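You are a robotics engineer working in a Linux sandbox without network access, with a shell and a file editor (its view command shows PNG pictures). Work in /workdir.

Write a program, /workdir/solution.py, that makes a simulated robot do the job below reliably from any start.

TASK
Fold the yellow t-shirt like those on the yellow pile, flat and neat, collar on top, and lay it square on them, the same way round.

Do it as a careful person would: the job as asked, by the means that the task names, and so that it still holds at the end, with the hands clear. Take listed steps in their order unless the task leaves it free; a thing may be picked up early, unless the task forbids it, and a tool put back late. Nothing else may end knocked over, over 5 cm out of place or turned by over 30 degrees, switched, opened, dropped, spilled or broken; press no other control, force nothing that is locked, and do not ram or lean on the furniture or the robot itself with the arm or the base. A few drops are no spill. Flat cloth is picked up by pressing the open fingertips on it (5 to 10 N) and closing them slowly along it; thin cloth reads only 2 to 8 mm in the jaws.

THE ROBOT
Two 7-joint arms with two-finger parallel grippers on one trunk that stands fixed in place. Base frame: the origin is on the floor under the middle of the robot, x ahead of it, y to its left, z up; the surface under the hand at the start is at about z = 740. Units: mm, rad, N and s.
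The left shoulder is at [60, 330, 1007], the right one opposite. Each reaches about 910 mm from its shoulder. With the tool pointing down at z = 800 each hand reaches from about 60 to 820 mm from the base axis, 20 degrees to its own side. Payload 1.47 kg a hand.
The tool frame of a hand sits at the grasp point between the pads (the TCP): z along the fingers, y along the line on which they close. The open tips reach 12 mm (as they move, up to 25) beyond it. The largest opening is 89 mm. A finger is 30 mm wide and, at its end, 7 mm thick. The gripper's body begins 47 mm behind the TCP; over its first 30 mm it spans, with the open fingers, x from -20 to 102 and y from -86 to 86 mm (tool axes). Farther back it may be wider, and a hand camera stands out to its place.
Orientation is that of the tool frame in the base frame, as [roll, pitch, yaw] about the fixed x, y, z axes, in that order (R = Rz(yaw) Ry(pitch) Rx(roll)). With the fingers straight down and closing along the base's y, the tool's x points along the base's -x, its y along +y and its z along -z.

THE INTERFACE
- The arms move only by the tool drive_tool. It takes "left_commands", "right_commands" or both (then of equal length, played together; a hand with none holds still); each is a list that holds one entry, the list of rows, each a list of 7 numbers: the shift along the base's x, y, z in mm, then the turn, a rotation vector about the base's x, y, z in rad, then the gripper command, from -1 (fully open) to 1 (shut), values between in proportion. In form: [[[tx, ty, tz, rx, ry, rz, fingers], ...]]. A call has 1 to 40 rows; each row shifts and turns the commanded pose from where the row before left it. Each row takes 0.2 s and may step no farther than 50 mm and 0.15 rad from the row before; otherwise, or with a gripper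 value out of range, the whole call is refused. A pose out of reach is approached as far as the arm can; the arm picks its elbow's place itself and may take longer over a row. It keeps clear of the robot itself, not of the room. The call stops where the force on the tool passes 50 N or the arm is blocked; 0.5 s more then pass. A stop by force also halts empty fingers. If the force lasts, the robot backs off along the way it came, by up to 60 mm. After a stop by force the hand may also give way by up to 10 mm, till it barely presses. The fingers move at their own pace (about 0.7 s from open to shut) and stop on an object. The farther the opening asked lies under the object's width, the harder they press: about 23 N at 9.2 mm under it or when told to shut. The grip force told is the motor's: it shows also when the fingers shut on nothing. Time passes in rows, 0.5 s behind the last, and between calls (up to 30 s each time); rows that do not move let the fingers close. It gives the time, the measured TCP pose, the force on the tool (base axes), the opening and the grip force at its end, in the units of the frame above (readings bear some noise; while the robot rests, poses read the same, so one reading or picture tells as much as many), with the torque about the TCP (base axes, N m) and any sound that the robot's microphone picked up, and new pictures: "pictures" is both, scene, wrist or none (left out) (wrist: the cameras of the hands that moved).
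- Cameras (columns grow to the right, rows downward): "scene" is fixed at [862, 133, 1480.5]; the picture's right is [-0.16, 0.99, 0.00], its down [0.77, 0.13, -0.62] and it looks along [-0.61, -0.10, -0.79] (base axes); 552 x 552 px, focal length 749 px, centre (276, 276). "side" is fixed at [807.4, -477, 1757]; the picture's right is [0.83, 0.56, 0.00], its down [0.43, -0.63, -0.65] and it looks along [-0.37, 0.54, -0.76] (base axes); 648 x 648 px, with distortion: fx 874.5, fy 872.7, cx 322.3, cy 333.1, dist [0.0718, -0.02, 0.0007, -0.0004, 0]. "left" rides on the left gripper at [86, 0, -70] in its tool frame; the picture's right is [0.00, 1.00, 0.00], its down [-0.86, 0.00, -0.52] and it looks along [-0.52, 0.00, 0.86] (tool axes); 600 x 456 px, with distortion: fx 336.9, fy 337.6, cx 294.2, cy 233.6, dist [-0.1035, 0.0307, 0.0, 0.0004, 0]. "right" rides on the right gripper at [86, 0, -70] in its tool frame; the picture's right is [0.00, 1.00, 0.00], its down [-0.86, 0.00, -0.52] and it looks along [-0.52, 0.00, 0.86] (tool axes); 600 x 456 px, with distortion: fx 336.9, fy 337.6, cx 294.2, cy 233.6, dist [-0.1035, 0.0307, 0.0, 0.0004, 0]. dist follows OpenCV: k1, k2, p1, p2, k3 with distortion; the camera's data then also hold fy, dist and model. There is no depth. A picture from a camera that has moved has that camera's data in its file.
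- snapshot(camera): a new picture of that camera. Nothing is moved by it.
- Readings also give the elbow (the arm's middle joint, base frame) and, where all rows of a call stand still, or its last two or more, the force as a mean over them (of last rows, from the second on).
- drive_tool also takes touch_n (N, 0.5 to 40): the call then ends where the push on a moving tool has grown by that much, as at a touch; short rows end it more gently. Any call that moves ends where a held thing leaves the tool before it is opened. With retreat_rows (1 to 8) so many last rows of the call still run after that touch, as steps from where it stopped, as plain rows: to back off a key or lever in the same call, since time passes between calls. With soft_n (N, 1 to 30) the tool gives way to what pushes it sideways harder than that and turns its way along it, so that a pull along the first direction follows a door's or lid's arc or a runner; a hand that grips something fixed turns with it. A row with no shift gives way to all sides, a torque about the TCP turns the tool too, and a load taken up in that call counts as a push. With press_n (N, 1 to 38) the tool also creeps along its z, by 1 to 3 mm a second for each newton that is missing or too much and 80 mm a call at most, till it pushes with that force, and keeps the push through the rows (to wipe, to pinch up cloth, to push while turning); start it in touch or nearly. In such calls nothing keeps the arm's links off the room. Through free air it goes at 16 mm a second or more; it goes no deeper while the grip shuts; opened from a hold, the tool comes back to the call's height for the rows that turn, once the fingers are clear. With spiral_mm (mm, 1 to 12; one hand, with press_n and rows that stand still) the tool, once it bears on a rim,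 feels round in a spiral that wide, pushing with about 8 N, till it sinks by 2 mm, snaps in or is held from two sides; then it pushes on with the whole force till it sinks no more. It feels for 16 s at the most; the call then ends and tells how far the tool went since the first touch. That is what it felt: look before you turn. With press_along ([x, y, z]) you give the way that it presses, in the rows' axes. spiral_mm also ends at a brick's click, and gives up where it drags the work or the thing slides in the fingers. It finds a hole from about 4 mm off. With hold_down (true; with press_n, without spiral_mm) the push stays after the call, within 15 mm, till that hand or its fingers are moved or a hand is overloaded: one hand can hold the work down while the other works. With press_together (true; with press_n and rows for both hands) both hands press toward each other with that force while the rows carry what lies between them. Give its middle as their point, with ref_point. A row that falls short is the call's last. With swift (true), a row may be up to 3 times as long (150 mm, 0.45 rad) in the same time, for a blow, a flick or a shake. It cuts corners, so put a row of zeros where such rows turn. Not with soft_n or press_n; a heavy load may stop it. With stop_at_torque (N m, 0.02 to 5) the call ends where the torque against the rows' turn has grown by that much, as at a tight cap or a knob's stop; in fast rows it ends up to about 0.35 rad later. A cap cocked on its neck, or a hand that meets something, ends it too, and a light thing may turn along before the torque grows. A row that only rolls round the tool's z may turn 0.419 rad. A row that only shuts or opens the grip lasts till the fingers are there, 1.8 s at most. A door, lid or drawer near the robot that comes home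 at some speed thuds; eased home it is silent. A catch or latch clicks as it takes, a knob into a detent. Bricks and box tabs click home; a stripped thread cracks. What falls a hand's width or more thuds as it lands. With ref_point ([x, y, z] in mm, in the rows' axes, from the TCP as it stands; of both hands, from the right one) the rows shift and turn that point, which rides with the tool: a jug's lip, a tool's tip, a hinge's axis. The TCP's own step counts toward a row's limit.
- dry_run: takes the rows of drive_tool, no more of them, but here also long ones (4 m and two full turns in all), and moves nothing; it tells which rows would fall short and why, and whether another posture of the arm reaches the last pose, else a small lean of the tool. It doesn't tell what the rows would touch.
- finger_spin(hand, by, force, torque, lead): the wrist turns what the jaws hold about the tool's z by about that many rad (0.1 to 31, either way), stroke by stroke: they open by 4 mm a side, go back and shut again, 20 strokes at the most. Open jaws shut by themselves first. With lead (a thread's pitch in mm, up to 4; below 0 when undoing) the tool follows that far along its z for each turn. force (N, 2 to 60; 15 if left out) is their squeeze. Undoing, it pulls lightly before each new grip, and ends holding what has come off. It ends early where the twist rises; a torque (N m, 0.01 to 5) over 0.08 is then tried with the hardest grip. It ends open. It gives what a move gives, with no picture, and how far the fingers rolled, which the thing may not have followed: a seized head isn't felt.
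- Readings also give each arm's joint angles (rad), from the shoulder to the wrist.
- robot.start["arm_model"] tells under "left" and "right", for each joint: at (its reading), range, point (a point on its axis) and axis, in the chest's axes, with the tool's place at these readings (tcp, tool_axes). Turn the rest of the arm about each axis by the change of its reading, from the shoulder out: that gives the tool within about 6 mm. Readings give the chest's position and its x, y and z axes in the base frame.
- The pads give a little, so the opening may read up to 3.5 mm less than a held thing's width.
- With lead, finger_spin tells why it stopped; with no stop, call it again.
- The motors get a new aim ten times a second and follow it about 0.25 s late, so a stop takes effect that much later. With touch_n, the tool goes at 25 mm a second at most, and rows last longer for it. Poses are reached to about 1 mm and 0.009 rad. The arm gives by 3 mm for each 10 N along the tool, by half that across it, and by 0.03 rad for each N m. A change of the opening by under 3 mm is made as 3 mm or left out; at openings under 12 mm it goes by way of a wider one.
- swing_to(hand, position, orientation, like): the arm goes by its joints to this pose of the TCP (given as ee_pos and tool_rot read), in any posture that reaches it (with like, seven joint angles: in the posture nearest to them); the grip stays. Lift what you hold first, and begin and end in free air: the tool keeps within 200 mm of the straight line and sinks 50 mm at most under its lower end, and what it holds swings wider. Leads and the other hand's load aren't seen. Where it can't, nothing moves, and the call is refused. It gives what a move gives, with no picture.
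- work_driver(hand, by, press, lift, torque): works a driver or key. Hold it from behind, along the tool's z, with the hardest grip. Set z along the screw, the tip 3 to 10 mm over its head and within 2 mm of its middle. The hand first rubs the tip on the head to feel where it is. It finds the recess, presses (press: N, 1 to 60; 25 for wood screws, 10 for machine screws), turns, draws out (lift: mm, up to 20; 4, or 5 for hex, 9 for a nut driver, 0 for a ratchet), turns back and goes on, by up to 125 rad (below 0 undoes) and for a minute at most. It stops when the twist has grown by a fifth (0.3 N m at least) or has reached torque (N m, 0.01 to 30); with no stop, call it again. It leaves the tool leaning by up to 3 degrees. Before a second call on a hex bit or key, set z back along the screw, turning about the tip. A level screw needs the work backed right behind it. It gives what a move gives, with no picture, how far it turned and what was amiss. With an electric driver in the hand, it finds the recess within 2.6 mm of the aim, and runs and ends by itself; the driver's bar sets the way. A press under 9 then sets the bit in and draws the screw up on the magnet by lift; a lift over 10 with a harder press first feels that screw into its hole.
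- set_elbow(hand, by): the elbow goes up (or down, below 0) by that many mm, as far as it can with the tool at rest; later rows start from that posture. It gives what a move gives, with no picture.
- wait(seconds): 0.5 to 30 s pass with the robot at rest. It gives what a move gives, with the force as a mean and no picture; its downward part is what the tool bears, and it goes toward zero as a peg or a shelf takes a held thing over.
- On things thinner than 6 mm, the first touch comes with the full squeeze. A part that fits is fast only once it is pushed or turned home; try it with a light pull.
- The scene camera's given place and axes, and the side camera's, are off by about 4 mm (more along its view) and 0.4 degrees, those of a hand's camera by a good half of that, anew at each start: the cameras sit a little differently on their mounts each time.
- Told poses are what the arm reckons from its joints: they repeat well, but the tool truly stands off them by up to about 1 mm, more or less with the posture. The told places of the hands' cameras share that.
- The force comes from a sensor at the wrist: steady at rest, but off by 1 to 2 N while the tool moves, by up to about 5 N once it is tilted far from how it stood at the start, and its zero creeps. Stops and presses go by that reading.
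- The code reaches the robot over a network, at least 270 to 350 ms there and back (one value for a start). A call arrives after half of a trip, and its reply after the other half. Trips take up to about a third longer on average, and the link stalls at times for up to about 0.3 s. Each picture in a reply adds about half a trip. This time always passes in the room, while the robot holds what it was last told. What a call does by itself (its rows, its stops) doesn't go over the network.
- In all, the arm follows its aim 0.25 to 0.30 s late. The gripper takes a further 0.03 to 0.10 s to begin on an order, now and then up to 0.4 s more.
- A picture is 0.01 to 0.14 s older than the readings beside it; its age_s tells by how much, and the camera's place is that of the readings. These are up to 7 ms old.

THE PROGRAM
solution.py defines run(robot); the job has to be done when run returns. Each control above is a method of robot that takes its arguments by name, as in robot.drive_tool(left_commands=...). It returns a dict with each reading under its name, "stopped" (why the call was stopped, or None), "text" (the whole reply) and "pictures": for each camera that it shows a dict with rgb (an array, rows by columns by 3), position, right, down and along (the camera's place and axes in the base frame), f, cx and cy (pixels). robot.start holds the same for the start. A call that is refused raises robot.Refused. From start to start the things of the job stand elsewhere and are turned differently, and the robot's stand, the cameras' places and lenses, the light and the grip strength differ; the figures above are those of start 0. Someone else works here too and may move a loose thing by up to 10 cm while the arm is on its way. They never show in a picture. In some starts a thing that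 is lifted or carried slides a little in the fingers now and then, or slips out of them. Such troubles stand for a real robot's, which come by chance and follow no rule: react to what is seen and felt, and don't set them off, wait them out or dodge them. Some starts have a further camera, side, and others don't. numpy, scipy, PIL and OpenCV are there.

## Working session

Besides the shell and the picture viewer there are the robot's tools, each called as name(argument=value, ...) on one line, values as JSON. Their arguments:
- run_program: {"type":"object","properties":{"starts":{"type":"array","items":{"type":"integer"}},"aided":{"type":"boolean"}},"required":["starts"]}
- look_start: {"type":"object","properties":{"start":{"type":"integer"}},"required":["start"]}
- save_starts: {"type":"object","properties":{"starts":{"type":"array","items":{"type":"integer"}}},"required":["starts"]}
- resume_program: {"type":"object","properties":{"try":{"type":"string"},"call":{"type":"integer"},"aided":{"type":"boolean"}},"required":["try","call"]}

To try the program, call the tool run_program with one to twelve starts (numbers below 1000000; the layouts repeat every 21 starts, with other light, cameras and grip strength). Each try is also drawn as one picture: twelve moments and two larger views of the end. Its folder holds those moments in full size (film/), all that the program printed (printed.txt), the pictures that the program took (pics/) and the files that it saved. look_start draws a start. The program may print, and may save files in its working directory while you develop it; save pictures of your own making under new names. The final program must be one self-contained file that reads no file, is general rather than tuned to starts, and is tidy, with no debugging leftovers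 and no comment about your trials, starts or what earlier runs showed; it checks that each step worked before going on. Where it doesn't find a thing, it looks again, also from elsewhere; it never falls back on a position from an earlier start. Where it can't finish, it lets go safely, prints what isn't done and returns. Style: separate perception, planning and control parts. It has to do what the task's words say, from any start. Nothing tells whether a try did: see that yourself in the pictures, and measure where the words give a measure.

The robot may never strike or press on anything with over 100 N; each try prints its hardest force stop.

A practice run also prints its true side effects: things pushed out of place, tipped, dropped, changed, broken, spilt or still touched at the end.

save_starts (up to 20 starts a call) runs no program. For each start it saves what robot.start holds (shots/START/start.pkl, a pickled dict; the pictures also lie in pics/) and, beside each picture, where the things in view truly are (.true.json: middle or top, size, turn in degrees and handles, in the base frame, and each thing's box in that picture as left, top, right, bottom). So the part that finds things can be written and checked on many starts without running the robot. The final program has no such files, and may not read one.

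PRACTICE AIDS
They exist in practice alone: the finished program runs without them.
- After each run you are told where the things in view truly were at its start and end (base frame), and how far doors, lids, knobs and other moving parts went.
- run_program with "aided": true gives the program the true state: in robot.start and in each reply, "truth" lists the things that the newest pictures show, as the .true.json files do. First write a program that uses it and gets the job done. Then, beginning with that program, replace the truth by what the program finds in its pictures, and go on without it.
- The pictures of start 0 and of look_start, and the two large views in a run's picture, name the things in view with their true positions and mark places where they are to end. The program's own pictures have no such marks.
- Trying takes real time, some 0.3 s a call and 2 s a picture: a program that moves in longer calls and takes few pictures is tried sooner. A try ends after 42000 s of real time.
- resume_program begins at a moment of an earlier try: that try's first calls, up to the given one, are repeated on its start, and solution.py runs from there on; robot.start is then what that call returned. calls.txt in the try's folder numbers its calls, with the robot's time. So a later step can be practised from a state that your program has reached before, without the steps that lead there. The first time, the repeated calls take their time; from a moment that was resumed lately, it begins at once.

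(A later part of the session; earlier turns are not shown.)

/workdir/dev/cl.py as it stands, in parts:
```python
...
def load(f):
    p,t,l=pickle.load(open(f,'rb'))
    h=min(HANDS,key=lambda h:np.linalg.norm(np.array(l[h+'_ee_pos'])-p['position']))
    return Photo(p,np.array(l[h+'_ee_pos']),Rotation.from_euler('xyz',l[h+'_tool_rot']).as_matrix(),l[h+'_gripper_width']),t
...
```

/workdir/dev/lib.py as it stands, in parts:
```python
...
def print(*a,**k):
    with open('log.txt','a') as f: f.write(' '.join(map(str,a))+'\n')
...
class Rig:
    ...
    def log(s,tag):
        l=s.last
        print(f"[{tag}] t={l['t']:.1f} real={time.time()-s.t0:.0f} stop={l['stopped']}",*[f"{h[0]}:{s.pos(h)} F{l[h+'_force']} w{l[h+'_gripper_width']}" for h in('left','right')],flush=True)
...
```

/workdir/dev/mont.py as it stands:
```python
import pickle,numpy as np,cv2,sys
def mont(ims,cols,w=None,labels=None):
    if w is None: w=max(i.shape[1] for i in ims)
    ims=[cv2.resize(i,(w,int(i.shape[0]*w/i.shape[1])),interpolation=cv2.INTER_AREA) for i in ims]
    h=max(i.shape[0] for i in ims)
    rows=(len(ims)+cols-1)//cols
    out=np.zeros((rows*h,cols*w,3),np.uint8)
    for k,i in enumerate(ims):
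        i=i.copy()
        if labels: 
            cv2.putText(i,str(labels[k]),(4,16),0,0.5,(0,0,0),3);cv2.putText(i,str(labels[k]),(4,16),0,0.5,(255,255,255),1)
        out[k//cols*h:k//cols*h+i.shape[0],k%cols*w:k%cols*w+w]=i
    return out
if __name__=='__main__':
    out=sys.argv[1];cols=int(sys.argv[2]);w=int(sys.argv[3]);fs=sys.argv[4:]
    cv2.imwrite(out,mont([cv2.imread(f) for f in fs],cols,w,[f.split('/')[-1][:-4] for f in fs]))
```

run_program(starts=[0,1,2,3,5,7,13,16,17,18,8,10], aided=true)

```text
start 0: the program ran to its end; ended at 178 s after 64 calls; force stops 0; side effects: school tee is still touched; picture: runs/011_start0/film.png
truly, at the start (base frame, mm): yellow school t-shirt middle [549.0, 94.0, 766.0], its own corners (two of the hem, then the upper outer ends) [[565.0, 84.0, 741.0], [543.0, 147.0, 741.0], [528.0, 186.0, 745.0], [600.0, 9.0, 741.0]], the middle of its top edge [570.0, 207.0, 741.0], 24% lying open; folded yellow t-shirt middle [739.0, -244.0, 771.0], turned -61.0 degrees; folded yellow t-shirt middle [741.0, -256.0, 750.0], turned -64.0 degrees
truly, at the end (base frame, mm): yellow school t-shirt middle [644.0, 104.0, 767.0], its own corners (two of the hem, then the upper outer ends) [[797.0, -33.0, 742.0], [545.0, -98.0, 748.0], [550.0, 96.0, 764.0], [717.0, 231.0, 773.0]], the middle of its top edge [652.0, 192.0, 809.0], 55% lying open
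Setback: the left hand fell short of its goal
EXC  File "solution.py", line 827, in follow
    raise Setback(f"the {hand} hand fell short of its goal")
<run_path>.Setback: the right hand fell short of its goal

start 1: the program ran to its end; ended at 378 s after 147 calls; force stops 0; side effects: none; picture: runs/011_start1/film.png
truly, at the start (base frame, mm): yellow school t-shirt middle [412.0, -12.0, 766.0], its own corners (two of the hem, then the upper outer ends) [[429.0, -20.0, 741.0], [400.0, 40.0, 741.0], [382.0, 78.0, 745.0], [471.0, -91.0, 741.0]], the middle of its top edge [422.0, 103.0, 741.0], 24% lying open; folded yellow t-shirt middle [474.0, -332.0, 771.0], turned -69.0 degrees; folded yellow t-shirt middle [476.0, -339.0, 750.0], turned -71.0 degrees
truly, at the end (base frame, mm): yellow school t-shirt middle [545.0, 58.0, 747.0], its own corners (two of the hem, then the upper outer ends) [[518.0, 278.0, 758.0], [547.0, 272.0, 757.0], [619.0, -40.0, 760.0], [494.0, -77.0, 755.0]], the middle of its top edge [552.0, -137.0, 742.0], 49% lying open; folded yellow t-shirt middle [474.0, -332.0, 771.0], turned -69.0 degrees; folded yellow t-shirt middle [476.0, -339.0, 750.0], turned -71.0 degrees
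Setback: a move was stopped: stopped in row 3 (right hand): the held thing left the tool; the commanded pose is now the measured one
Not done: the shirt is not folded and on the pile.

start 2: the program ran to its end; ended at 377 s after 145 calls; force stops 0; side effects: none; picture: runs/011_start2/film.png
truly, at the start (base frame, mm): yellow school t-shirt middle [519.0, 5.0, 766.0], its own corners (two of the hem, then the upper outer ends) [[536.0, -3.0, 741.0], [504.0, 56.0, 741.0], [483.0, 93.0, 745.0], [582.0, -71.0, 741.0]], the middle of its top edge [522.0, 120.0, 741.0], 24% lying open; folded yellow t-shirt middle [520.0, -234.0, 771.0], turned -65.0 degrees; folded yellow t-shirt middle [522.0, -244.0, 750.0], turned -68.0 degrees
truly, at the end (base frame, mm): yellow school t-shirt middle [536.0, 156.0, 748.0], its own corners (two of the hem, then the upper outer ends) [[631.0, -52.0, 764.0], [558.0, -64.0, 751.0], [452.0, 264.0, 758.0], [572.0, 278.0, 770.0]], the middle of its top edge [495.0, 347.0, 742.0], 51% lying open; folded yellow t-shirt middle [520.0, -234.0, 771.0], turned -65.0 degrees; folded yellow t-shirt middle [522.0, -244.0, 750.0], turned -68.0 degrees
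Setback: the shirt has been moved
Not done: the shirt is not folded and on the pile.

start 3: the program ran to its end; ended at 250 s after 129 calls; force stops 0; side effects: none; picture: runs/011_start3/film.png
truly, at the start (base frame, mm): yellow school t-shirt middle [612.0, 36.0, 766.0], its own corners (two of the hem, then the upper outer ends) [[626.0, 23.0, 741.0], [617.0, 89.0, 741.0], [611.0, 131.0, 745.0], [644.0, -57.0, 741.0]], the middle of its top edge [657.0, 142.0, 741.0], 24% lying open; folded yellow t-shirt middle [668.0, -254.0, 771.0], turned -64.0 degrees; folded yellow t-shirt middle [670.0, -265.0, 750.0], turned -67.0 degrees
truly, at the end (base frame, mm): yellow school t-shirt middle [511.0, 60.0, 747.0], its own corners (two of the hem, then the upper outer ends) [[620.0, -60.0, 752.0], [686.0, 140.0, 742.0], [436.0, 324.0, 752.0], [548.0, -126.0, 753.0]], the middle of its top edge [566.0, 110.0, 746.0], 54% lying open
Setback: the shirt has been moved
Setback: the shirt has been moved
Setback: the shirt has been moved
Setback: the shirt has been moved
Setback: the shirt has been moved
Setback: the shirt has been moved
Not done: the shirt is not folded and on the pile.

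start 5: the program ran to its end; ended at 224 s after 97 calls; force stops 0; side effects: none; picture: runs/011_start5/film.png
truly, at the start (base frame, mm): yellow school t-shirt middle [529.0, 17.0, 766.0], its own corners (two of the hem, then the upper outer ends) [[547.0, 13.0, 741.0], [505.0, 65.0, 741.0], [478.0, 97.0, 745.0], [605.0, -46.0, 741.0]], the middle of its top edge [511.0, 131.0, 741.0], 24% lying open; folded yellow t-shirt middle [649.0, -370.0, 771.0], turned -73.0 degrees; folded yellow t-shirt middle [651.0, -374.0, 750.0], turned -75.0 degrees
truly, at the end (base frame, mm): yellow school t-shirt middle [519.0, 65.0, 747.0], its own corners (two of the hem, then the upper outer ends) [[398.0, 287.0, 743.0], [585.0, 284.0, 755.0], [571.0, -34.0, 752.0], [376.0, -12.0, 748.0]], the middle of its top edge [531.0, -127.0, 751.0], 68% lying open
Setback: a pinch took no cloth

start 7: the program ran to its end; ended at 298 s after 115 calls; force stops 0; side effects: none; picture: runs/011_start7/film.png
truly, at the start (base frame, mm): yellow school t-shirt middle [425.0, 92.0, 766.0], its own corners (two of the hem, then the upper outer ends) [[441.0, 81.0, 741.0], [422.0, 145.0, 741.0], [409.0, 185.0, 745.0], [471.0, 4.0, 741.0]], the middle of its top edge [453.0, 203.0, 741.0], 24% lying open; folded yellow t-shirt middle [571.0, -250.0, 771.0], turned -73.0 degrees; folded yellow t-shirt middle [573.0, -254.0, 750.0], turned -75.0 degrees
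truly, at the end (base frame, mm): yellow school t-shirt middle [533.0, 25.0, 753.0], its own corners (two of the hem, then the upper outer ends) [[520.0, -82.0, 745.0], [564.0, -84.0, 754.0], [582.0, -4.0, 754.0], [474.0, 5.0, 749.0]], the middle of its top edge [542.0, -77.0, 742.0], 25% lying open

start 13: the program ran to its end; ended at 234 s after 129 calls; force stops 2, the hardest at 88 N; side effects: none; picture: runs/011_start13/film.png
truly, at the start (base frame, mm): yellow school t-shirt middle [393.0, 39.0, 766.0], its own corners (two of the hem, then the upper outer ends) [[410.0, 33.0, 741.0], [375.0, 90.0, 741.0], [353.0, 125.0, 745.0], [460.0, -33.0, 741.0]], the middle of its top edge [390.0, 154.0, 741.0], 24% lying open; folded yellow t-shirt middle [519.0, -392.0, 771.0], turned -64.0 degrees; folded yellow t-shirt middle [521.0, -403.0, 750.0], turned -66.0 degrees
truly, at the end (base frame, mm): yellow school t-shirt middle [404.0, 127.0, 749.0], its own corners (two of the hem, then the upper outer ends) [[389.0, 15.0, 753.0], [535.0, -46.0, 744.0], [557.0, 243.0, 745.0], [419.0, 33.0, 765.0]], the middle of its top edge [434.0, 273.0, 763.0], 52% lying open
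Setback: a pinch took no cloth
Setback: a pinch took no cloth
Setback: the shirt has been moved
Setback: the shirt has been moved
Setback: the shirt has been moved
Setback: the shirt has been moved
Setback: the shirt has been moved
Not done: the shirt is not folded and on the pile.

start 16: the program ran to its end; ended at 233 s after 84 calls; force stops 0; side effects: none; picture: runs/011_start16/film.png
truly, at the start (base frame, mm): yellow school t-shirt middle [391.0, 120.0, 766.0], its own corners (two of the hem, then the upper outer ends) [[408.0, 110.0, 741.0], [384.0, 173.0, 741.0], [369.0, 212.0, 745.0], [444.0, 36.0, 741.0]], the middle of its top edge [410.0, 233.0, 741.0], 24% lying open; folded yellow t-shirt middle [521.0, -201.0, 771.0], turned -95.0 degrees; folded yellow t-shirt middle [519.0, -214.0, 750.0], turned -97.0 degrees
truly, at the end (base frame, mm): yellow school t-shirt middle [495.0, 149.0, 746.0], its own corners (two of the hem, then the upper outer ends) [[387.0, 381.0, 742.0], [558.0, 369.0, 758.0], [609.0, 18.0, 746.0], [352.0, 46.0, 741.0]], the middle of its top edge [507.0, -48.0, 749.0], 68% lying open; folded yellow t-shirt middle [521.0, -201.0, 771.0], turned -95.0 degrees

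start 17: the program ran to its end; ended at 399 s after 157 calls; force stops 0; side effects: none; picture: runs/011_start17/film.png
truly, at the start (base frame, mm): yellow school t-shirt middle [389.0, -152.0, 766.0], its own corners (two of the hem, then the upper outer ends) [[406.0, -160.0, 741.0], [374.0, -101.0, 741.0], [354.0, -64.0, 745.0], [452.0, -228.0, 741.0]], the middle of its top edge [393.0, -38.0, 741.0], 24% lying open; folded yellow t-shirt middle [585.0, -488.0, 771.0], turned -118.0 degrees; folded yellow t-shirt middle [578.0, -490.0, 750.0], turned -121.0 degrees
truly, at the end (base frame, mm): yellow school t-shirt middle [395.0, 194.0, 752.0], its own corners (two of the hem, then the upper outer ends) [[390.0, 154.0, 779.0], [257.0, -39.0, 747.0], [473.0, 201.0, 760.0], [588.0, 316.0, 751.0]], the middle of its top edge [420.0, 366.0, 743.0], 38% lying open
Setback: a move was stopped: stopped in row 27 (left hand): the arm was blocked; the commanded pose is now the measured one
Setback: the shirt has been moved
Not done: the shirt is not folded and on the pile.

start 18: the program ran to its end; ended at 214 s after 76 calls; force stops 0; side effects: school tee is still touched; picture: runs/011_start18/film.png
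truly, at the start (base frame, mm): yellow school t-shirt middle [619.0, -165.0, 766.0], its own corners (two of the hem, then the upper outer ends) [[635.0, -176.0, 741.0], [614.0, -112.0, 741.0], [600.0, -72.0, 745.0], [668.0, -251.0, 741.0]], the middle of its top edge [642.0, -53.0, 741.0], 24% lying open; folded yellow t-shirt middle [660.0, -584.0, 771.0], turned -120.0 degrees; folded yellow t-shirt middle [653.0, -586.0, 750.0], turned -122.0 degrees
truly, at the end (base frame, mm): yellow school t-shirt middle [550.0, -33.0, 748.0], its own corners (two of the hem, then the upper outer ends) [[581.0, 22.0, 742.0], [453.0, 203.0, 742.0], [756.0, 89.0, 746.0], [473.0, -280.0, 793.0]], the middle of its top edge [665.0, -157.0, 742.0], 69% lying open; folded yellow t-shirt middle [660.0, -584.0, 771.0], turned -120.0 degrees; folded yellow t-shirt middle [653.0, -586.0, 750.0], turned -122.0 degrees
Setback: a move was stopped: stopped in row 36 (left hand): the arm was blocked (forearm on something outside); the commanded pose is now the measured one
EXC path>.Setback: a move was stopped: stopped in row 3 (left hand): the arm was blocked (forearm on something outside); the commanded pose is now the measured one

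start 8: the program ran to its end; ended at 435 s after 151 calls; force stops 0; side effects: none; picture: runs/011_start8/film.png
truly, at the start (base frame, mm): yellow school t-shirt middle [528.0, 194.0, 766.0], its own corners (two of the hem, then the upper outer ends) [[545.0, 185.0, 741.0], [519.0, 247.0, 741.0], [502.0, 285.0, 745.0], [584.0, 113.0, 741.0]], the middle of its top edge [543.0, 308.0, 741.0], 24% lying open; folded yellow t-shirt middle [523.0, -263.0, 771.0], turned -105.0 degrees; folded yellow t-shirt middle [519.0, -272.0, 750.0], turned -107.0 degrees
truly, at the end (base frame, mm): yellow school t-shirt middle [560.0, 117.0, 745.0], its own corners (two of the hem, then the upper outer ends) [[334.0, 272.0, 742.0], [633.0, 349.0, 742.0], [735.0, 55.0, 741.0], [409.0, -42.0, 741.0]], the middle of its top edge [637.0, -65.0, 744.0], 89% lying open; folded yellow t-shirt middle [523.0, -263.0, 771.0], turned -105.0 degrees; folded yellow t-shirt middle [519.0, -272.0, 750.0], turned -107.0 degrees
Not done: the shirt is not folded and on the pile.

start 10: the program ran to its end; ended at 270 s after 128 calls; force stops 0; side effects: none; picture: runs/011_start10/film.png
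truly, at the start (base frame, mm): yellow school t-shirt middle [499.0, 291.0, 766.0], its own corners (two of the hem, then the upper outer ends) [[514.0, 279.0, 741.0], [497.0, 344.0, 741.0], [485.0, 385.0, 745.0], [543.0, 202.0, 741.0]], the middle of its top edge [529.0, 401.0, 741.0], 24% lying open; folded yellow t-shirt middle [518.0, -25.0, 771.0], turned -88.0 degrees; folded yellow t-shirt middle [518.0, -33.0, 750.0], turned -91.0 degrees
truly, at the end (base frame, mm): yellow school t-shirt middle [387.0, 369.0, 749.0], its own corners (two of the hem, then the upper outer ends) [[403.0, 619.0, 760.0], [568.0, 424.0, 742.0], [358.0, 304.0, 764.0], [448.0, 293.0, 749.0]], the middle of its top edge [305.0, 182.0, 747.0], 46% lying open
Setback: the right hand fell short of its goal
Setback: the right hand fell short of its goal
Setback: the shirt has been moved
Setback: the right hand fell short of its goal
Setback: the shirt has been moved
Setback: the right hand fell short of its goal
Not done: the shirt is not folded and on the pile.
```

```bash
cd /workdir && cat > dev/sum.sh <<'EOF'
for d in $(ls -d runs/$1_start* | sort -V); do echo -n "${d##*start}: "; grep -E "variant|way |^form|folds|delivery|!! (take|lay|stretch|fold|deliver|let_go|look)|> shake|top |open=" $d/log.txt | grep -v "snap" | sed -E 's/^ +//; s/way //; s/shoulders/sh/; s/delivery //; s/folds /f/; s/left/L/; s/right/R/; s/> shake_out/SO/; s/Setback//; s/np.float64//g; s/([0-9]\.[0-9])[0-9]+/\1/g; s/the shirt has been //; s/^form$/-/; s/; the commanded.*//; s/a move was stopped: stopped in//' | tr '\n' ';' | cut -c1-${2:-520}; echo " $(grep -oE 't=[0-9.]+/[0-9]+' $d/log.txt | tail -1)"; done
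EOF
bash dev/sum.sh 011 700; python dev/sheet.py 011 8 250 1,2,3,4,5,6,7,8 310 1,2,7,8,17
```

```text
0: variant 122 0 1 13;-;SO;-;sh [0 1] 0.0 3.5 F[(640,-100) -165];-;sh [0 1] 1.1 3.6 F[(560,340) 15];sh [1 0] 1.2 3.5 F[(640,-100) -165];!! lay ('the L hand fell short of its goal');!! let_go ('the R hand fell short of its goal');
 t=177.6/1351
1: variant 136 1 1 13;-;SO;-;SO;-;SO;-;SO;-;sh [1 0] 0.0 2.4 F[(540,-140) 180];form F[(542,-147) 175] 424.1 {};hem [1 0] 0.5 2.5 F[(540,-140) 180];sh [0 1] 0.4 1.6 F[(320,180) 60];sh [1 0] 0.6 2.4 F[(540,-140) 180];form F[(549,-150) -179] 423.8 {};f[0.0 0.1];form F[(551,-149) -178] 432.0 {-1: (85.8)};f[0.0];
 t=377.4/2120
2: variant 150 0 0 13;-;SO;-;SO;!! take ('moved');-;SO;-;sh [1 0] 0.0 3.4 F[(580,-60) -165];-;sh [1 0] 0.3 3.4 F[(580,-60) -165];sh [0 1] 0.7 2.6 F[(340,180) 75];-;hem [0 1] 0.1 2.7 F[(480,360) 15];form F[(486,360) 14] 426.5 {};f[0.4 0.2];form F[(493,361) 14] 431.0 {1: (84.7)};f[0.2];
 t=376.8/2310
3: variant 122 1 0 13;-;SO;-;SO;!! take ('moved');-;SO;!! take ('moved');-;SO;!! take ('moved');-;SO;!! take ('moved');-;SO;-;SO;!! take ('moved');-;SO;!! take ('moved');
 t=249.3/1038
5: variant 136 0 1 22;-;SO;-;SO;!! take ('a pinch took no cloth');-;SO;-;hem [1 0] 0.0 2.9 F[(560,-140) 180];form F[(562,-134) -179] 424.8 {};f[0.0 0.2];-;
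 t=223.4/1523
7: variant 150 1 1 22;-;SO;-;sh [1 0] 0.1 2.9 F[(520,-100) 180];sh [0 1] 1.0 2.1 F[(360,300) 45];form F[(516,-100) 177] 428.8 {};hem [1 0] 0.6 2.9 F[(520,-80) 180];sh [0 1] 0.4 2.1 F[(360,300) 45];sh [1 0] 0.5 2.9 F[(520,-100) 180];form F[(533,-86) -178] 433.1 {};f[0.0 0.2];form F[(534,-86) -178] 437.6 {-1: (88.3)};f[0.0];form F[(547,-84) -177] 436.4 {1: (86.6), -1: (86.3)};f[0.6];-;
 t=297.0/1760
8: variant 136 0 0 13;-;SO;-;SO;-;hem [1 0] 0.0 3.2 F[(600,-100) -165];-;hem [1 0] 0.2 3.2 F[(600,-100) -165];-;hem [1 0] 0.2 3.2 F[(600,-100) -165];-;hem [1 0] 0.2 3.2 F[(600,-100) -165];-;hem [1 0] 0.2 3.2 F[(600,-100) -165];-;hem [1 0] 0.2 3.1 F[(600,-100) -165];
 t=434.8/2568
10: variant 150 1 0 13;-;SO;-;SO;-;SO;!! lay ('the R hand fell short of its goal');-;SO;!! take ('the R hand fell short of its goal');-;SO;!! take ('moved');-;SO;!! take ('the R hand fell short of its goal');-;SO;!! take ('moved');-;SO;!! take ('the R hand fell short of its goal');
 t=268.9/1278
13: variant 122 0 0 22;-;SO;!! take ('a pinch took no cloth');-;SO;!! take ('a pinch took no cloth');-;SO;-;hem [1 0] 0.5 2.5 F[(540,-140) 180];!! take ('moved');-;hem [1 0] 0.4 2.5 F[(540,-140) 180];!! take ('moved');-;hem [1 0] 0.4 2.5 F[(540,-140) 180];!! take ('moved');-;hem [1 0] 0.3 2.5 F[(540,-140) 180];!! take ('moved');-;hem [1 0] 0.4 2.5 F[(540,-140) 180];!! take ('moved');
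 t=233.8/992
16: variant 136 1 0 22;-;SO;-;sh [1 0] 0.1 3.5 F[(520,-60) 180];sh [0 1] 1.0 2.7 F[(320,260) 60];-;hem [1 0] 0.8 3.5 F[(520,-60) 180];form F[(502,-59) 177] 431.6 {};f[0.0 0.0];-;
 t=231.9/1646
17: variant 150 0 1 13;-;SO;!! lay (' row 27 (L hand): the arm was blocked;-;SO;-;SO;-;sh [1 0] 1.0 1.1 F[(300,-120) 120];-;SO;-;SO;!! take ('moved');-;SO;-;SO;
 t=398.7/2370
18: variant 122 1 1 13;-;SO;-;SO;-;SO;-;SO;!! lay (' row 36 (L hand): the arm was blocked (forearm on something outside);!! let_go (' row 3 (L hand): the arm was blocked (forearm on something outside);
 t=214.3/1667
```

View /workdir/view/a.png

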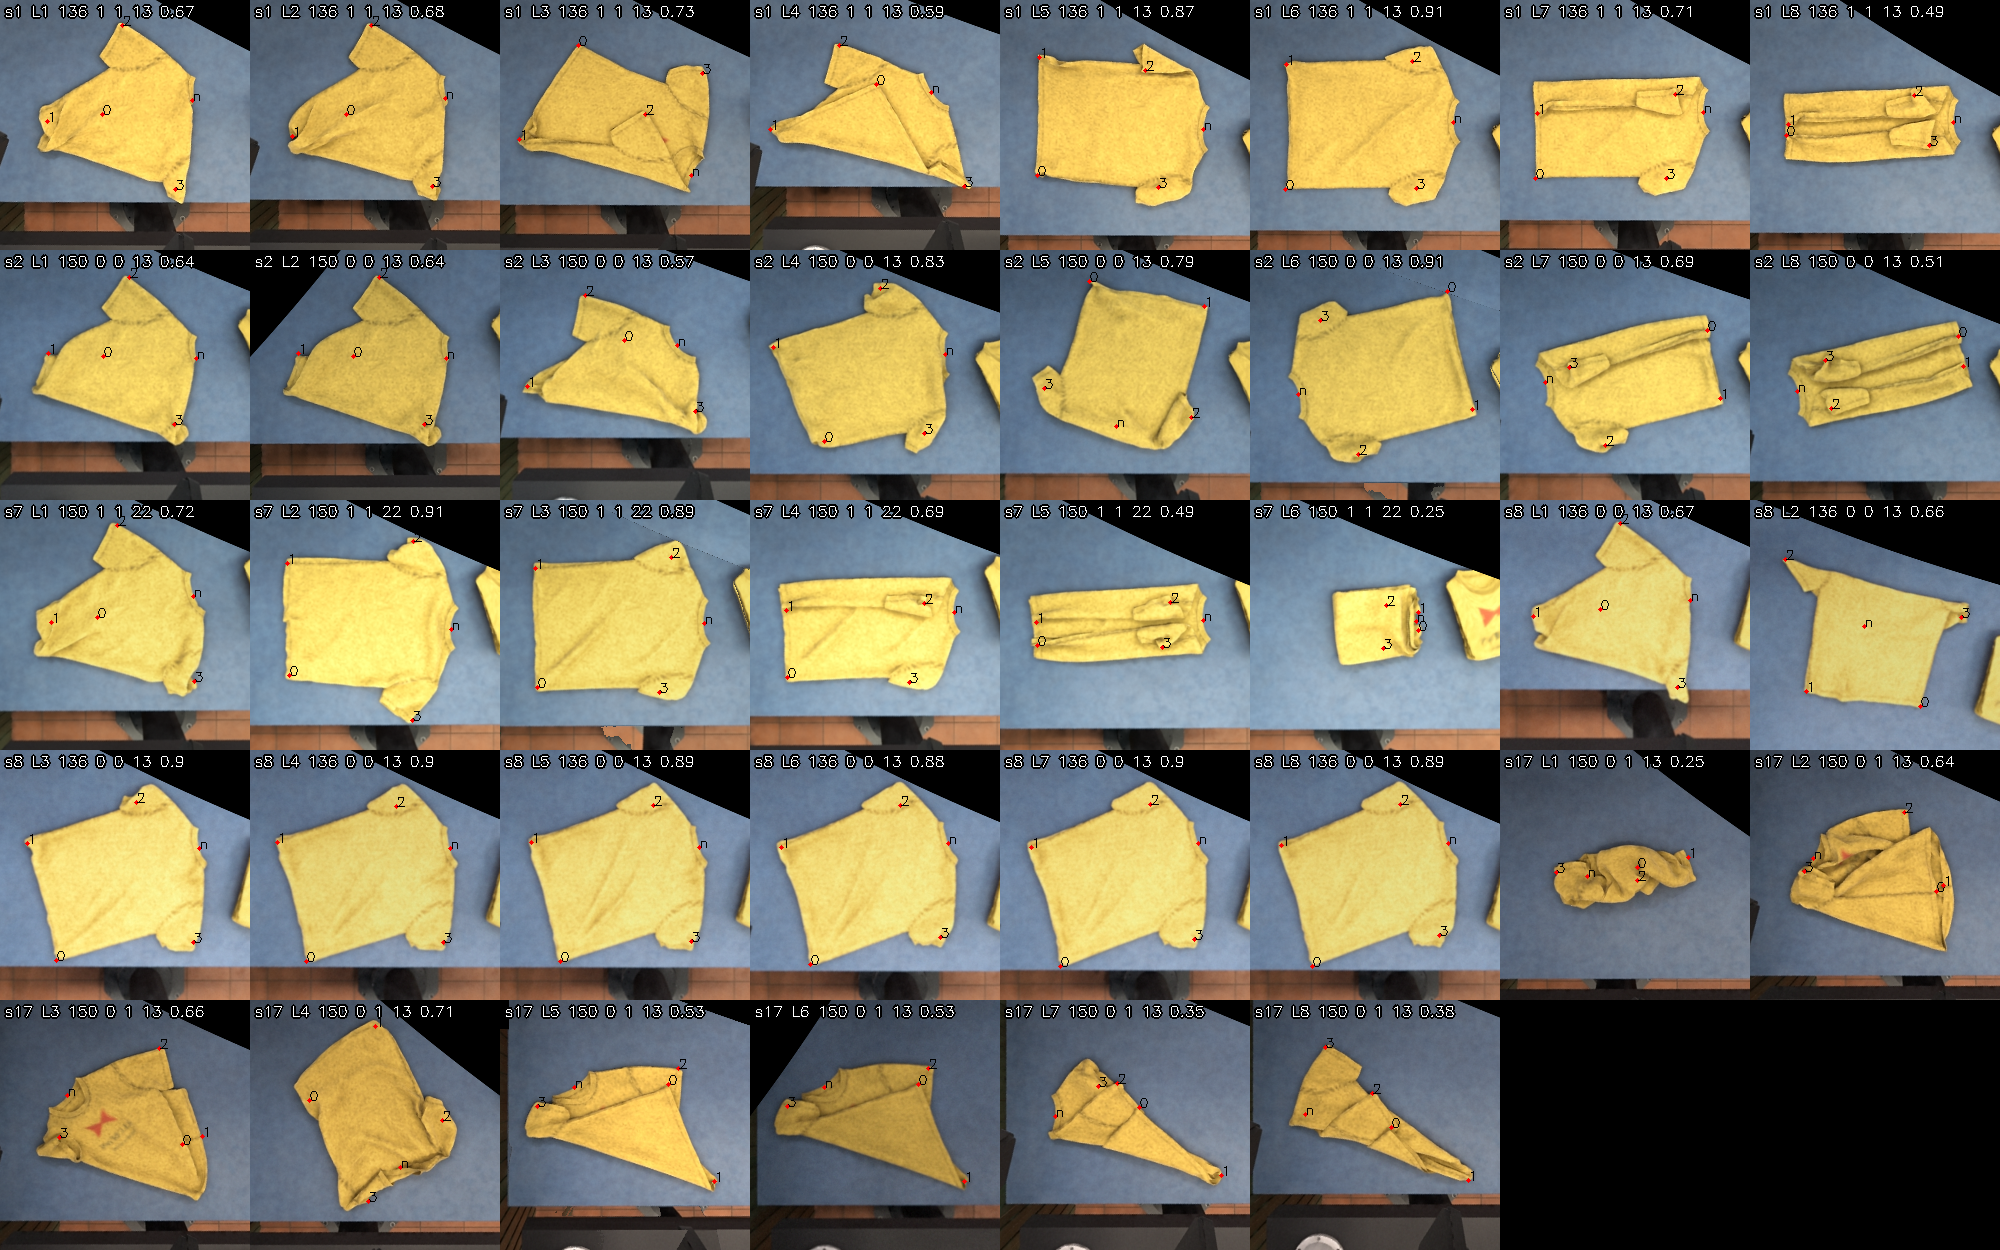

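```bash
cd /workdir && echo == 13; grep -B9 "!! take Setback('a pinch" runs/011_start13/log.txt | cut -c1-420; echo == 5; grep -B7 "!! take Setback('a pinch" runs/011_start5/log.txt | cut -c1-420; echo == 17; grep -B3 "!! lay" runs/011_start17/log.txt | cut -c1-420;  echo == 18; grep -B3 -A7 "!! lay" runs/011_start18/log.txt | cut -c1-420; echo == 0; grep -B3 -A8 "!! lay" runs/011_start0/log.txt | cut -c1-520; echo == 10;  grep -B2 -E "!! (lay|take) Setback\('the right" runs/011_start10/log.txt | cut -c1-520 | head -8; echo == 1; grep -B5 "left the tool" runs/011_start1/log.txt | cut -c1-300 | head -8
```

```text
== 13
      #11 drive11 t=20.3/19 l:[287.4  69.7 936.8]F[-0.1  0.2 -0.1]w44.8 r:[470.3 -44.3 935.9]F[0.2 0.  0.1]w45.2  
      #12 drive2 t=21.5/20 l:[287.7  70.4 876.1]F[0.  0.2 0. ]w44.8 r:[471.2 -43.5 876.6]F[-0.2  0.3  0.4]w45.2  
      #13 snap p05_left open=0.24
      changed 160.00
      #14 snap p06_right open=0.24
      changed 0.00
      #15 drive2 t=23.8/24 l:[287.8  70.1 820.4]F[ 0.   0.1 -0.3]w44.8 r:[470.7 -44.8 819.4]F[0.5 0.6 0.2]w45.2  
      #16 drive5 t=26.5/54 l:[288.1  70.7 774.6]F[ 0.2  0.  -0.3]w44.8 r:[470.6 -44.4 774.5]F[-0.1 -0.1  0. ]w45.2  
      #17 drive10 t=29.8/115 l:[287.   67.8 767.9]F[-6.6  2.6 13. ]w26.5 r:[472.5 -42.6 769. ]F[0.  0.4 2. ]w26.5 STOP stopped in row 7 (left hand): the force on the tool passed its limit at 88 N (the readings are from after the stop); the commanded pose is now the measured one 
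      !! take Setback('a pinch took no cloth')
--
      #28 drive11 t=50.7/230 l:[285.2  73.8 936.1]F[0.  0.3 0. ]w45.2 r:[477.  -45.5 936.2]F[ 0.1  0.2 -0.2]w44.8  
      #29 drive2 t=52.0/232 l:[285.8  73.6 876.7]F[-0.1  0.2  0.1]w45.2 r:[477.  -46.3 877.3]F[-0.5  0.3  0.1]w44.8  
      #30 snap p09_left open=0.25
      changed 216.00
      #31 snap p10_right open=0.25
      changed 0.00
      #32 drive2 t=54.3/235 l:[286.   74.2 819.4]F[-0.4  0.1 -0.4]w45.2 r:[477.3 -46.5 819.1]F[-0.1  0.2 -0.3]w44.8  
      #33 drive5 t=56.9/251 l:[286.2  73.8 774.7]F[ 0.2  0.  -0.1]w45.2 r:[475.8 -46.2 774.4]F[-0.1  0.   0. ]w44.8  
      #34 drive10 t=61.6/323 l:[286.9  71.7 767.7]F[-5.8  3.4 14.1]w7.2 r:[478.3 -45.4 769.6]F[-0.1 -0.1  0.8]w7.9 STOP stopped in row 9 (left hand): the force on the tool passed its limit at 67 N (the readings are from after the stop); the commanded pose is now the measured one 
      !! take Setback('a pinch took no cloth')
== 5
      #31 snap p09_left open=0.69
      changed 0.00
      #32 snap p10_right open=0.69
      changed 672.00
      #33 drive2 t=70.9/583 l:[528.  300.1 820.3]F[ 0.   0.1 -0.4]w45.1 r:[286.3 -47.2 820.2]F[-0.4  0.6  0.1]w45.1  
      #34 drive5 t=73.5/599 l:[527.2 300.1 776. ]F[ 0.1  0.  -0.1]w45.1 r:[287.3 -48.8 774.2]F[ 0.2 -0.1  0.2]w45.1  
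      #35 drive10 t=77.4/654 l:[527.4 300.6 770.1]F[-0.6 -0.2  6. ]w4.0 r:[287.  -49.1 752.9]F[0.1 0.  0.2]w0.0  
      !! take Setback('a pinch took no cloth')
== 17
    < stretch 390.47
    > lay Hold [0 1] F[(380,120) 75] {l:P[(441,102) h420 yaw-90 lean0.35@-89] r:P[(439,-302) h419 yaw-73 lean0.20@-90]}
      #20 drive38 t=48.1/481 l:[627.6 257.  970.1]F[-1.  -0.9 -0.5]w3.6 r:[ 531.7 -126.   969.7]F[ 0.1  1.7 -0.6]w6.0 STOP stopped in row 27 (left hand): the arm was blocked; the commanded pose is now the measured one 
      !! lay Setback('a move was stopped: stopped in row 27 (left hand): the arm was blocked; the commanded pose is now the measured one')
== 18
    < stretch 518.70
    > lay Hold [0 1] F[(440,0) 90] {l:P[(552,281) h420 yaw-90 lean0.30@-90] r:P[(552,-237) h420 yaw90 lean0.30@90]}
      #74 drive36 t=211.4/1641 l:[467.  263.2 811.8]F[ 0.3 -1.8  0.4]w2.4 r:[ 466.3 -265.9  810.4]F[0.4 1.4 0. ]w3.1 STOP stopped in row 36 (left hand): the arm was blocked (forearm on something outside); the commanded pose is now the measured one 
      !! lay Setback('a move was stopped: stopped in row 36 (left hand): the arm was blocked (forearm on something outside); the commanded pose is now the measured one')
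    !! shake_out Setback('a move was stopped: stopped in row 36 (left hand): the arm was blocked (forearm on something outside); the commanded pose is now the measured one')
  !! spread Setback('a move was stopped: stopped in row 36 (left hand): the arm was blocked (forearm on something outside); the commanded pose is now the measured one')
> let_go
  #75 drive1 t=212.9/1655 l:[467.3 263.6 811.9]F[ 0.5 -0.4  0.1]w33.7  
  #76 drive7 t=214.3/1667 l:[467.2 251.7 835.1]F[ 0.5 -0.4  0. ]w33.7 STOP stopped in row 3 (left hand): the arm was blocked (forearm on something outside); the commanded pose is now the measured one 
  !! let_go Setback('a move was stopped: stopped in row 3 (left hand): the arm was blocked (forearm on something outside); the commanded pose is now the measured one')
Traceback (most recent call last):
== 0
  > lay Hold [0 1] F[(560,340) 15] {l:P[(560,28) h450 yaw-90 lean0.90@-101] r:P[(560,-191) h450 yaw-73 lean0.30@-30]}
    #61 drive40 t=172.6/1299 l:[723.6 127.3 967.9]F[-1.2 -0.4 -0.1]w2.3 r:[523.2  40.3 986.9]F[ 1.5  0.4 -0.3]w2.9  right hand out of reach, approached as far as the arm can: row 35 (row 35: joint 7 at its end (1 is at the shoulder); short by 10.0 mm and 0.122 rad)
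    #62 drive9 t=175.3/1329 l:[702.  211.  896.2]F[-0.9 -0.5 -0.3]w2.3 r:[502.2 121.5 912.3]F[ 1.5  0.3 -0.5]w2.9  right hand out of reach, approached as far as the arm can: row 5 (row 5: joint 7 at its end (1 is at the shoulder); short by 4.0 mm and 0.0 rad)
    !! lay Setback('the left hand fell short of its goal')
  !! spread Setback('the left hand fell short of its goal')
> let_go
  #63 drive1 t=176.5/1342 r:[502.2 121.3 912.2]F[ 0.5 -0.2  0.1]w34.0  
  #64 drive2 t=177.6/1351 r:[502.1 121.4 918.3]F[ 0.5 -0.1 -0.1]w34.0  right hand out of reach, approached as far as the arm can: row 1 (row 1: joint 7 at its end (1 is at the shoulder); short by 6.0 mm and 0.0 rad)
  !! let_go Setback('the right hand fell short of its goal')
Traceback (most recent call last):
  File "solution.py", line 1147, in run
    if job.advance():
== 10
      #56 drive38 t=148.2/1158 l:[390.  608.2 780.2]F[ 0.  -0.6  0.1]w2.8 r:[274.2 174.8 781.1]F[0.3 0.5 0.6]w2.8  
      #57 drive3 t=149.8/1179 l:[384.2 609.1 780.7]F[0.2 0.  0. ]w34.1 r:[273.8 175.  780.3]F[-0.1 -0.3  0.6]w33.5  right hand out of reach, approached as far as the arm can: row 1 (row 1: joint 1 at its end (1 is at the shoulder); short by 6.0 mm and 0.0 rad)
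      !! lay Setback('the right hand fell short of its goal')
--
      #68 drive14 t=170.1/1200 l:[384.8 610.6 937.8]F[-0.2 -0.2  0. ]w45.3 r:[265.9 196.3 936.5]F[ 0.8 -0.2  0.5]w45.3  
      #69 drive2 t=171.4/1201 l:[385.1 609.5 877.9]F[ 0.1  0.3 -0.2]w45.3 r:[266.3 197.1 903.7]F[ 0.1 -0.1  0.4]w45.3  right hand out of reach, approached as far as the arm can: row 2 (row 2: joint 1 at its end (1 is at the shoulder); short by 25.0 mm and 0.0 rad)
      !! take Setback('the right hand fell short of its goal')
--
== 1
      #32 snap p10_right open=0.67
      changed 0.00
      #33 drive2 t=77.4/682 l:[412.7 308.5 819.5]F[-0.2 -0.5  0.3]w45.7 r:[582.5 -64.  822.1]F[-0.2  0.  -0.3]w44.6  
      #34 drive5 t=80.1/690 l:[413.4 310.  774.8]F[-0.1  0.  -0.4]w45.7 r:[582.2 -64.6 775. ]F[-0.3  0.3 -0.4]w44.6  
      #35 drive10 t=89.2/795 l:[414.1 309.6 767.7]F[-1.9  0.4  4.4]w5.0 r:[582.  -65.5 767.8]F[-0.6 -0.9  6.1]w1.4  
    #36 drive13 t=90.6/815 l:[412.6 309.8 842. ]F[ 0.1 -0.2 -0.2]w5.0 r:[581.1 -64.8 840.8]F[-0.2  0.9 -0.2]w0.0 STOP stopped in row 3 (right hand): the held thing left the tool; the commanded pose is now the measured one 
    !! shake_out Setback('a move was stopped: stopped in row 3 (right hand): the held thing left the tool; the commanded pose is now the measured one')
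  !! spread Setback('a move was stopped: stopped in row 3 (right hand): the held thing left the tool; the commanded pose is now the measured one')
```

```bash
cd /workdir && python - <<'EOF'
import pickle,glob,numpy as np
np.set_printoptions(precision=2,suppress=True,linewidth=200)
s=pickle.load(open('shots/0/start.pkl','rb'))
for h in('left','right'):
    m=s['arm_model'][h]
    print(h,m if not isinstance(m,dict) else {k:v for k,v in m.items() if k!='joints'})
    if isinstance(m,dict) and 'joints' in m:
        for j in m['joints']: print(j)
print([k for k in s])
for d in ('011_start0','011_start18','011_start17','011_start10'):
    print(d)
    for f in sorted(glob.glob(f'runs/{d}/p*.pkl'))[2:19]:
        p,t,l=pickle.load(open(f,'rb'));h=f.split('_')[-1][:-4]
        if h in('left','right') and l[h+'_ee_pos'][2]<950: print(f[-13:],np.array(l[h+'_ee_pos']).round(),np.array(l[h+'_joint angles']),np.array(l[h+'_elbow']).round())
EOF
```

```text
left {'at': [0.63006, -0.43773, -0.27227, 2.12354, -0.11502, 1.44269, -2.74436], 'range': [[-3.05433, 3.05433], [-2.02458, 2.05949], [-3.05433, 3.05433], [-0.05236, 3.15905], [-3.05433, 3.05433], [-1.65806, 3.10669], [-3.05433, 3.05433]], 'point': [[60.0, 330.0, 0.0], [60.0, 330.0, 0.0], [-40.4, 403.2, 265.4], [5.0, 387.6, 286.8], [330.7, 260.6, 319.3], [330.7, 260.6, 319.3], [400.8, 231.2, 222.3]], 'axis': [[0.0, 0.0, -1.0], [0.5892, 0.808, 0.0], [0.3426, -0.2498, -0.9057], [0.3706, 0.9218, -0.114], [-0.9146, 0.3836, 0.128], [0.3867, 0.9222, -0.0002], [0.0002, 0.0002, 1.0]], 'slides': [False, False, False, False, False, False, False], 'tcp': [400.8, 231.2, 72.5], 'tool_axes': [[-1.0, -0.0001, 0.0002], [-0.0001, 1.0, -0.0002], [-0.0002, -0.0002, -1.0]]}
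right {'at': [0.92363, -0.16895, -0.42516, 2.11761, -0.07505, 1.17897, -2.60892], 'range': [[-3.05433, 3.05433], [-2.02458, 2.05949], [-3.05433, 3.05433], [-0.05236, 3.15905], [-3.05433, 3.05433], [-1.65806, 3.10669], [-3.05433, 3.05433]], 'point': [[60.0, -330.0, 0.0], [60.0, -330.0, 0.0], [30.3, -369.3, 288.8], [76.0, -344.8, 296.9], [377.1, -174.1, 237.5], [377.1, -174.1, 237.5], [442.6, -135.5, 140.6]], 'axis': [[0.0, 0.0, 1.0], [-0.7978, 0.6029, 0.0], [-0.1014, -0.1342, 0.9858], [-0.4816, 0.8736, 0.0694], [0.7963, 0.4693, -0.3818], [-0.5077, 0.8615, 0.0001], [0.0001, 0.0001, -1.0]], 'slides': [False, False, False, False, False, False, False], 'tcp': [442.6, -135.4, -9.2], 'tool_axes': [[-1.0, 0.0002, -0.0001], [0.0002, 1.0, 0.0001], [0.0001, 0.0001, -1.0]]}
['stopped', 'text', 't', 'left_ee_pos', 'left_tool_rot', 'left_force', 'left_torque', 'left_gripper_width', 'left_finger_force', 'left_joint angles', 'left_elbow', 'right_ee_pos', 'right_tool_rot', 'right_force', 'right_torque', 'right_gripper_width', 'right_finger_force', 'right_joint angles', 'right_elbow', 'chest position', 'chest axes', 'pictures', 'arm_model']
011_start0
/p06_left.pkl [454. 147. 878.] [ 0.35 -0.15  0.07  2.6   0.36  0.39 -0.67] [  67.  324. 1305.]
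p07_right.pkl [610.  -6. 879.] [ 0.31  0.66  0.45  1.47 -0.7   1.12  1.78] [ 260. -242. 1209.]
/p10_left.pkl [475. 173. 877.] [ 0.74 -0.1  -0.44  2.51  0.41  0.5  -1.08] [  89.  334. 1303.]
p11_right.pkl [589. -22. 877.] [-0.    0.66  0.55  1.51  0.03  1.07 -1.67] [ 276. -303. 1210.]
/p14_left.pkl [ 518. -104.  876.] [ 1.6   0.63 -0.79  1.88 -0.62  0.53  1.68] [  92.  126. 1222.]
p15_right.pkl [737. -63. 876.] [ 0.41  0.87 -0.04  1.07 -0.01  1.    0.2 ] [ 297. -229. 1155.]
011_start18
/p05_left.pkl [ 527. -108.  877.] [ 0.43  0.48  0.35  1.83 -0.24  0.52  0.08] [ 214.  239. 1245.]
p06_right.pkl [ 677. -266.  877.] [ 0.16  0.51 -0.01  1.65 -0.2   0.88  1.08] [ 246. -301. 1237.]
/p09_left.pkl [789. 174. 879.] [ 0.22  0.84  0.12  1.2  -0.61  0.83  1.17] [ 305.  269. 1165.]
p10_right.pkl [530. -93. 877.] [ 0.12  0.14  0.33  2.29  0.18  0.41 -0.5 ] [ 146. -302. 1290.]
/p13_left.pkl [407. 216. 876.] [ 2.57  0.4  -2.33  2.62  0.65  0.81 -1.48] [  14.  255. 1291.]
p14_right.pkl [ 538. -176.  877.] [ 1.2   0.34 -0.81  2.04 -0.13  0.9   1.74] [ 143. -222. 1271.]
/p17_left.pkl [499. 223. 877.] [ 1.67  0.12 -1.56  2.35  0.67  0.77 -1.67] [ 109.  290. 1298.]
p18_right.pkl [ 604. -176.  878.] [ 2.5  -0.66 -2.18  1.76 -0.21  0.99 -1.49] [ 249. -416. 1220.]
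011_start17
/p05_left.pkl [ 286. -112.  878.] [ 0.36  0.08  0.77  2.35 -0.5   0.47  0.92] [ 103.  275. 1296.]
p06_right.pkl [ 465. -238.  877.] [-0.18 -0.14  0.46  2.5  -0.15  0.64  1.01] [  70. -308. 1304.]
/p09_left.pkl [416. 128. 878.] [ 0.98 -0.24 -0.55  2.64  0.26  0.46 -0.95] [  68.  367. 1302.]
p10_right.pkl [ 533. -145.  878.] [-0.33  0.4   0.93  1.98 -0.75  1.11  2.14] [ 210. -337. 1264.]
/p13_left.pkl [416. 371. 876.] [ 0.11 -0.29 -0.32  2.63  0.15  0.74 -1.4 ] [  27.  350. 1302.]
p14_right.pkl [586.  38. 878.] [ 0.54  0.66 -0.05  1.4   0.43  1.11 -1.75] [ 251. -219. 1206.]
/p17_left.pkl [402. 358. 876.] [-0.34 -0.39  0.2   2.73  0.36  0.69 -1.13] [   4.  299. 1298.]
p18_right.pkl [594. 184. 878.] [ 0.67  0.93  0.38  1.06 -0.86  1.08  1.44] [ 254. -150. 1143.]
011_start10
/p05_left.pkl [405. 350. 876.] [ 0.25 -0.39 -0.4   2.72  0.03  0.67 -1.  ] [  -0.  366. 1296.]
p06_right.pkl [556. 174. 878.] [ 0.58  0.87  0.12  1.11  0.45  1.11 -1.56] [ 271. -183. 1157.]
/p09_left.pkl [378. 550. 878.] [-2.64  0.21  2.21  2.46 -0.65  0.95  2.06] [  53.  382. 1300.]
p10_right.pkl [559. 194. 877.] [ 0.95  0.87 -0.42  1.17  0.9   1.08 -1.51] [ 227. -136. 1159.]
/p13_left.pkl [525. 535. 878.] [-0.42  0.11  0.06  2.27 -0.47  0.55  1.14] [ 138.  361. 1293.]
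p14_right.pkl [349. 177. 877.] [ 2.16  0.73 -1.26  2.    1.11  0.78 -0.79] [ -13. -129. 1214.]
/p19_left.pkl [385. 607. 878.] [ 0.37 -0.28 -1.03  2.54 -0.83  0.61  1.28] [  26.  391. 1296.]
```

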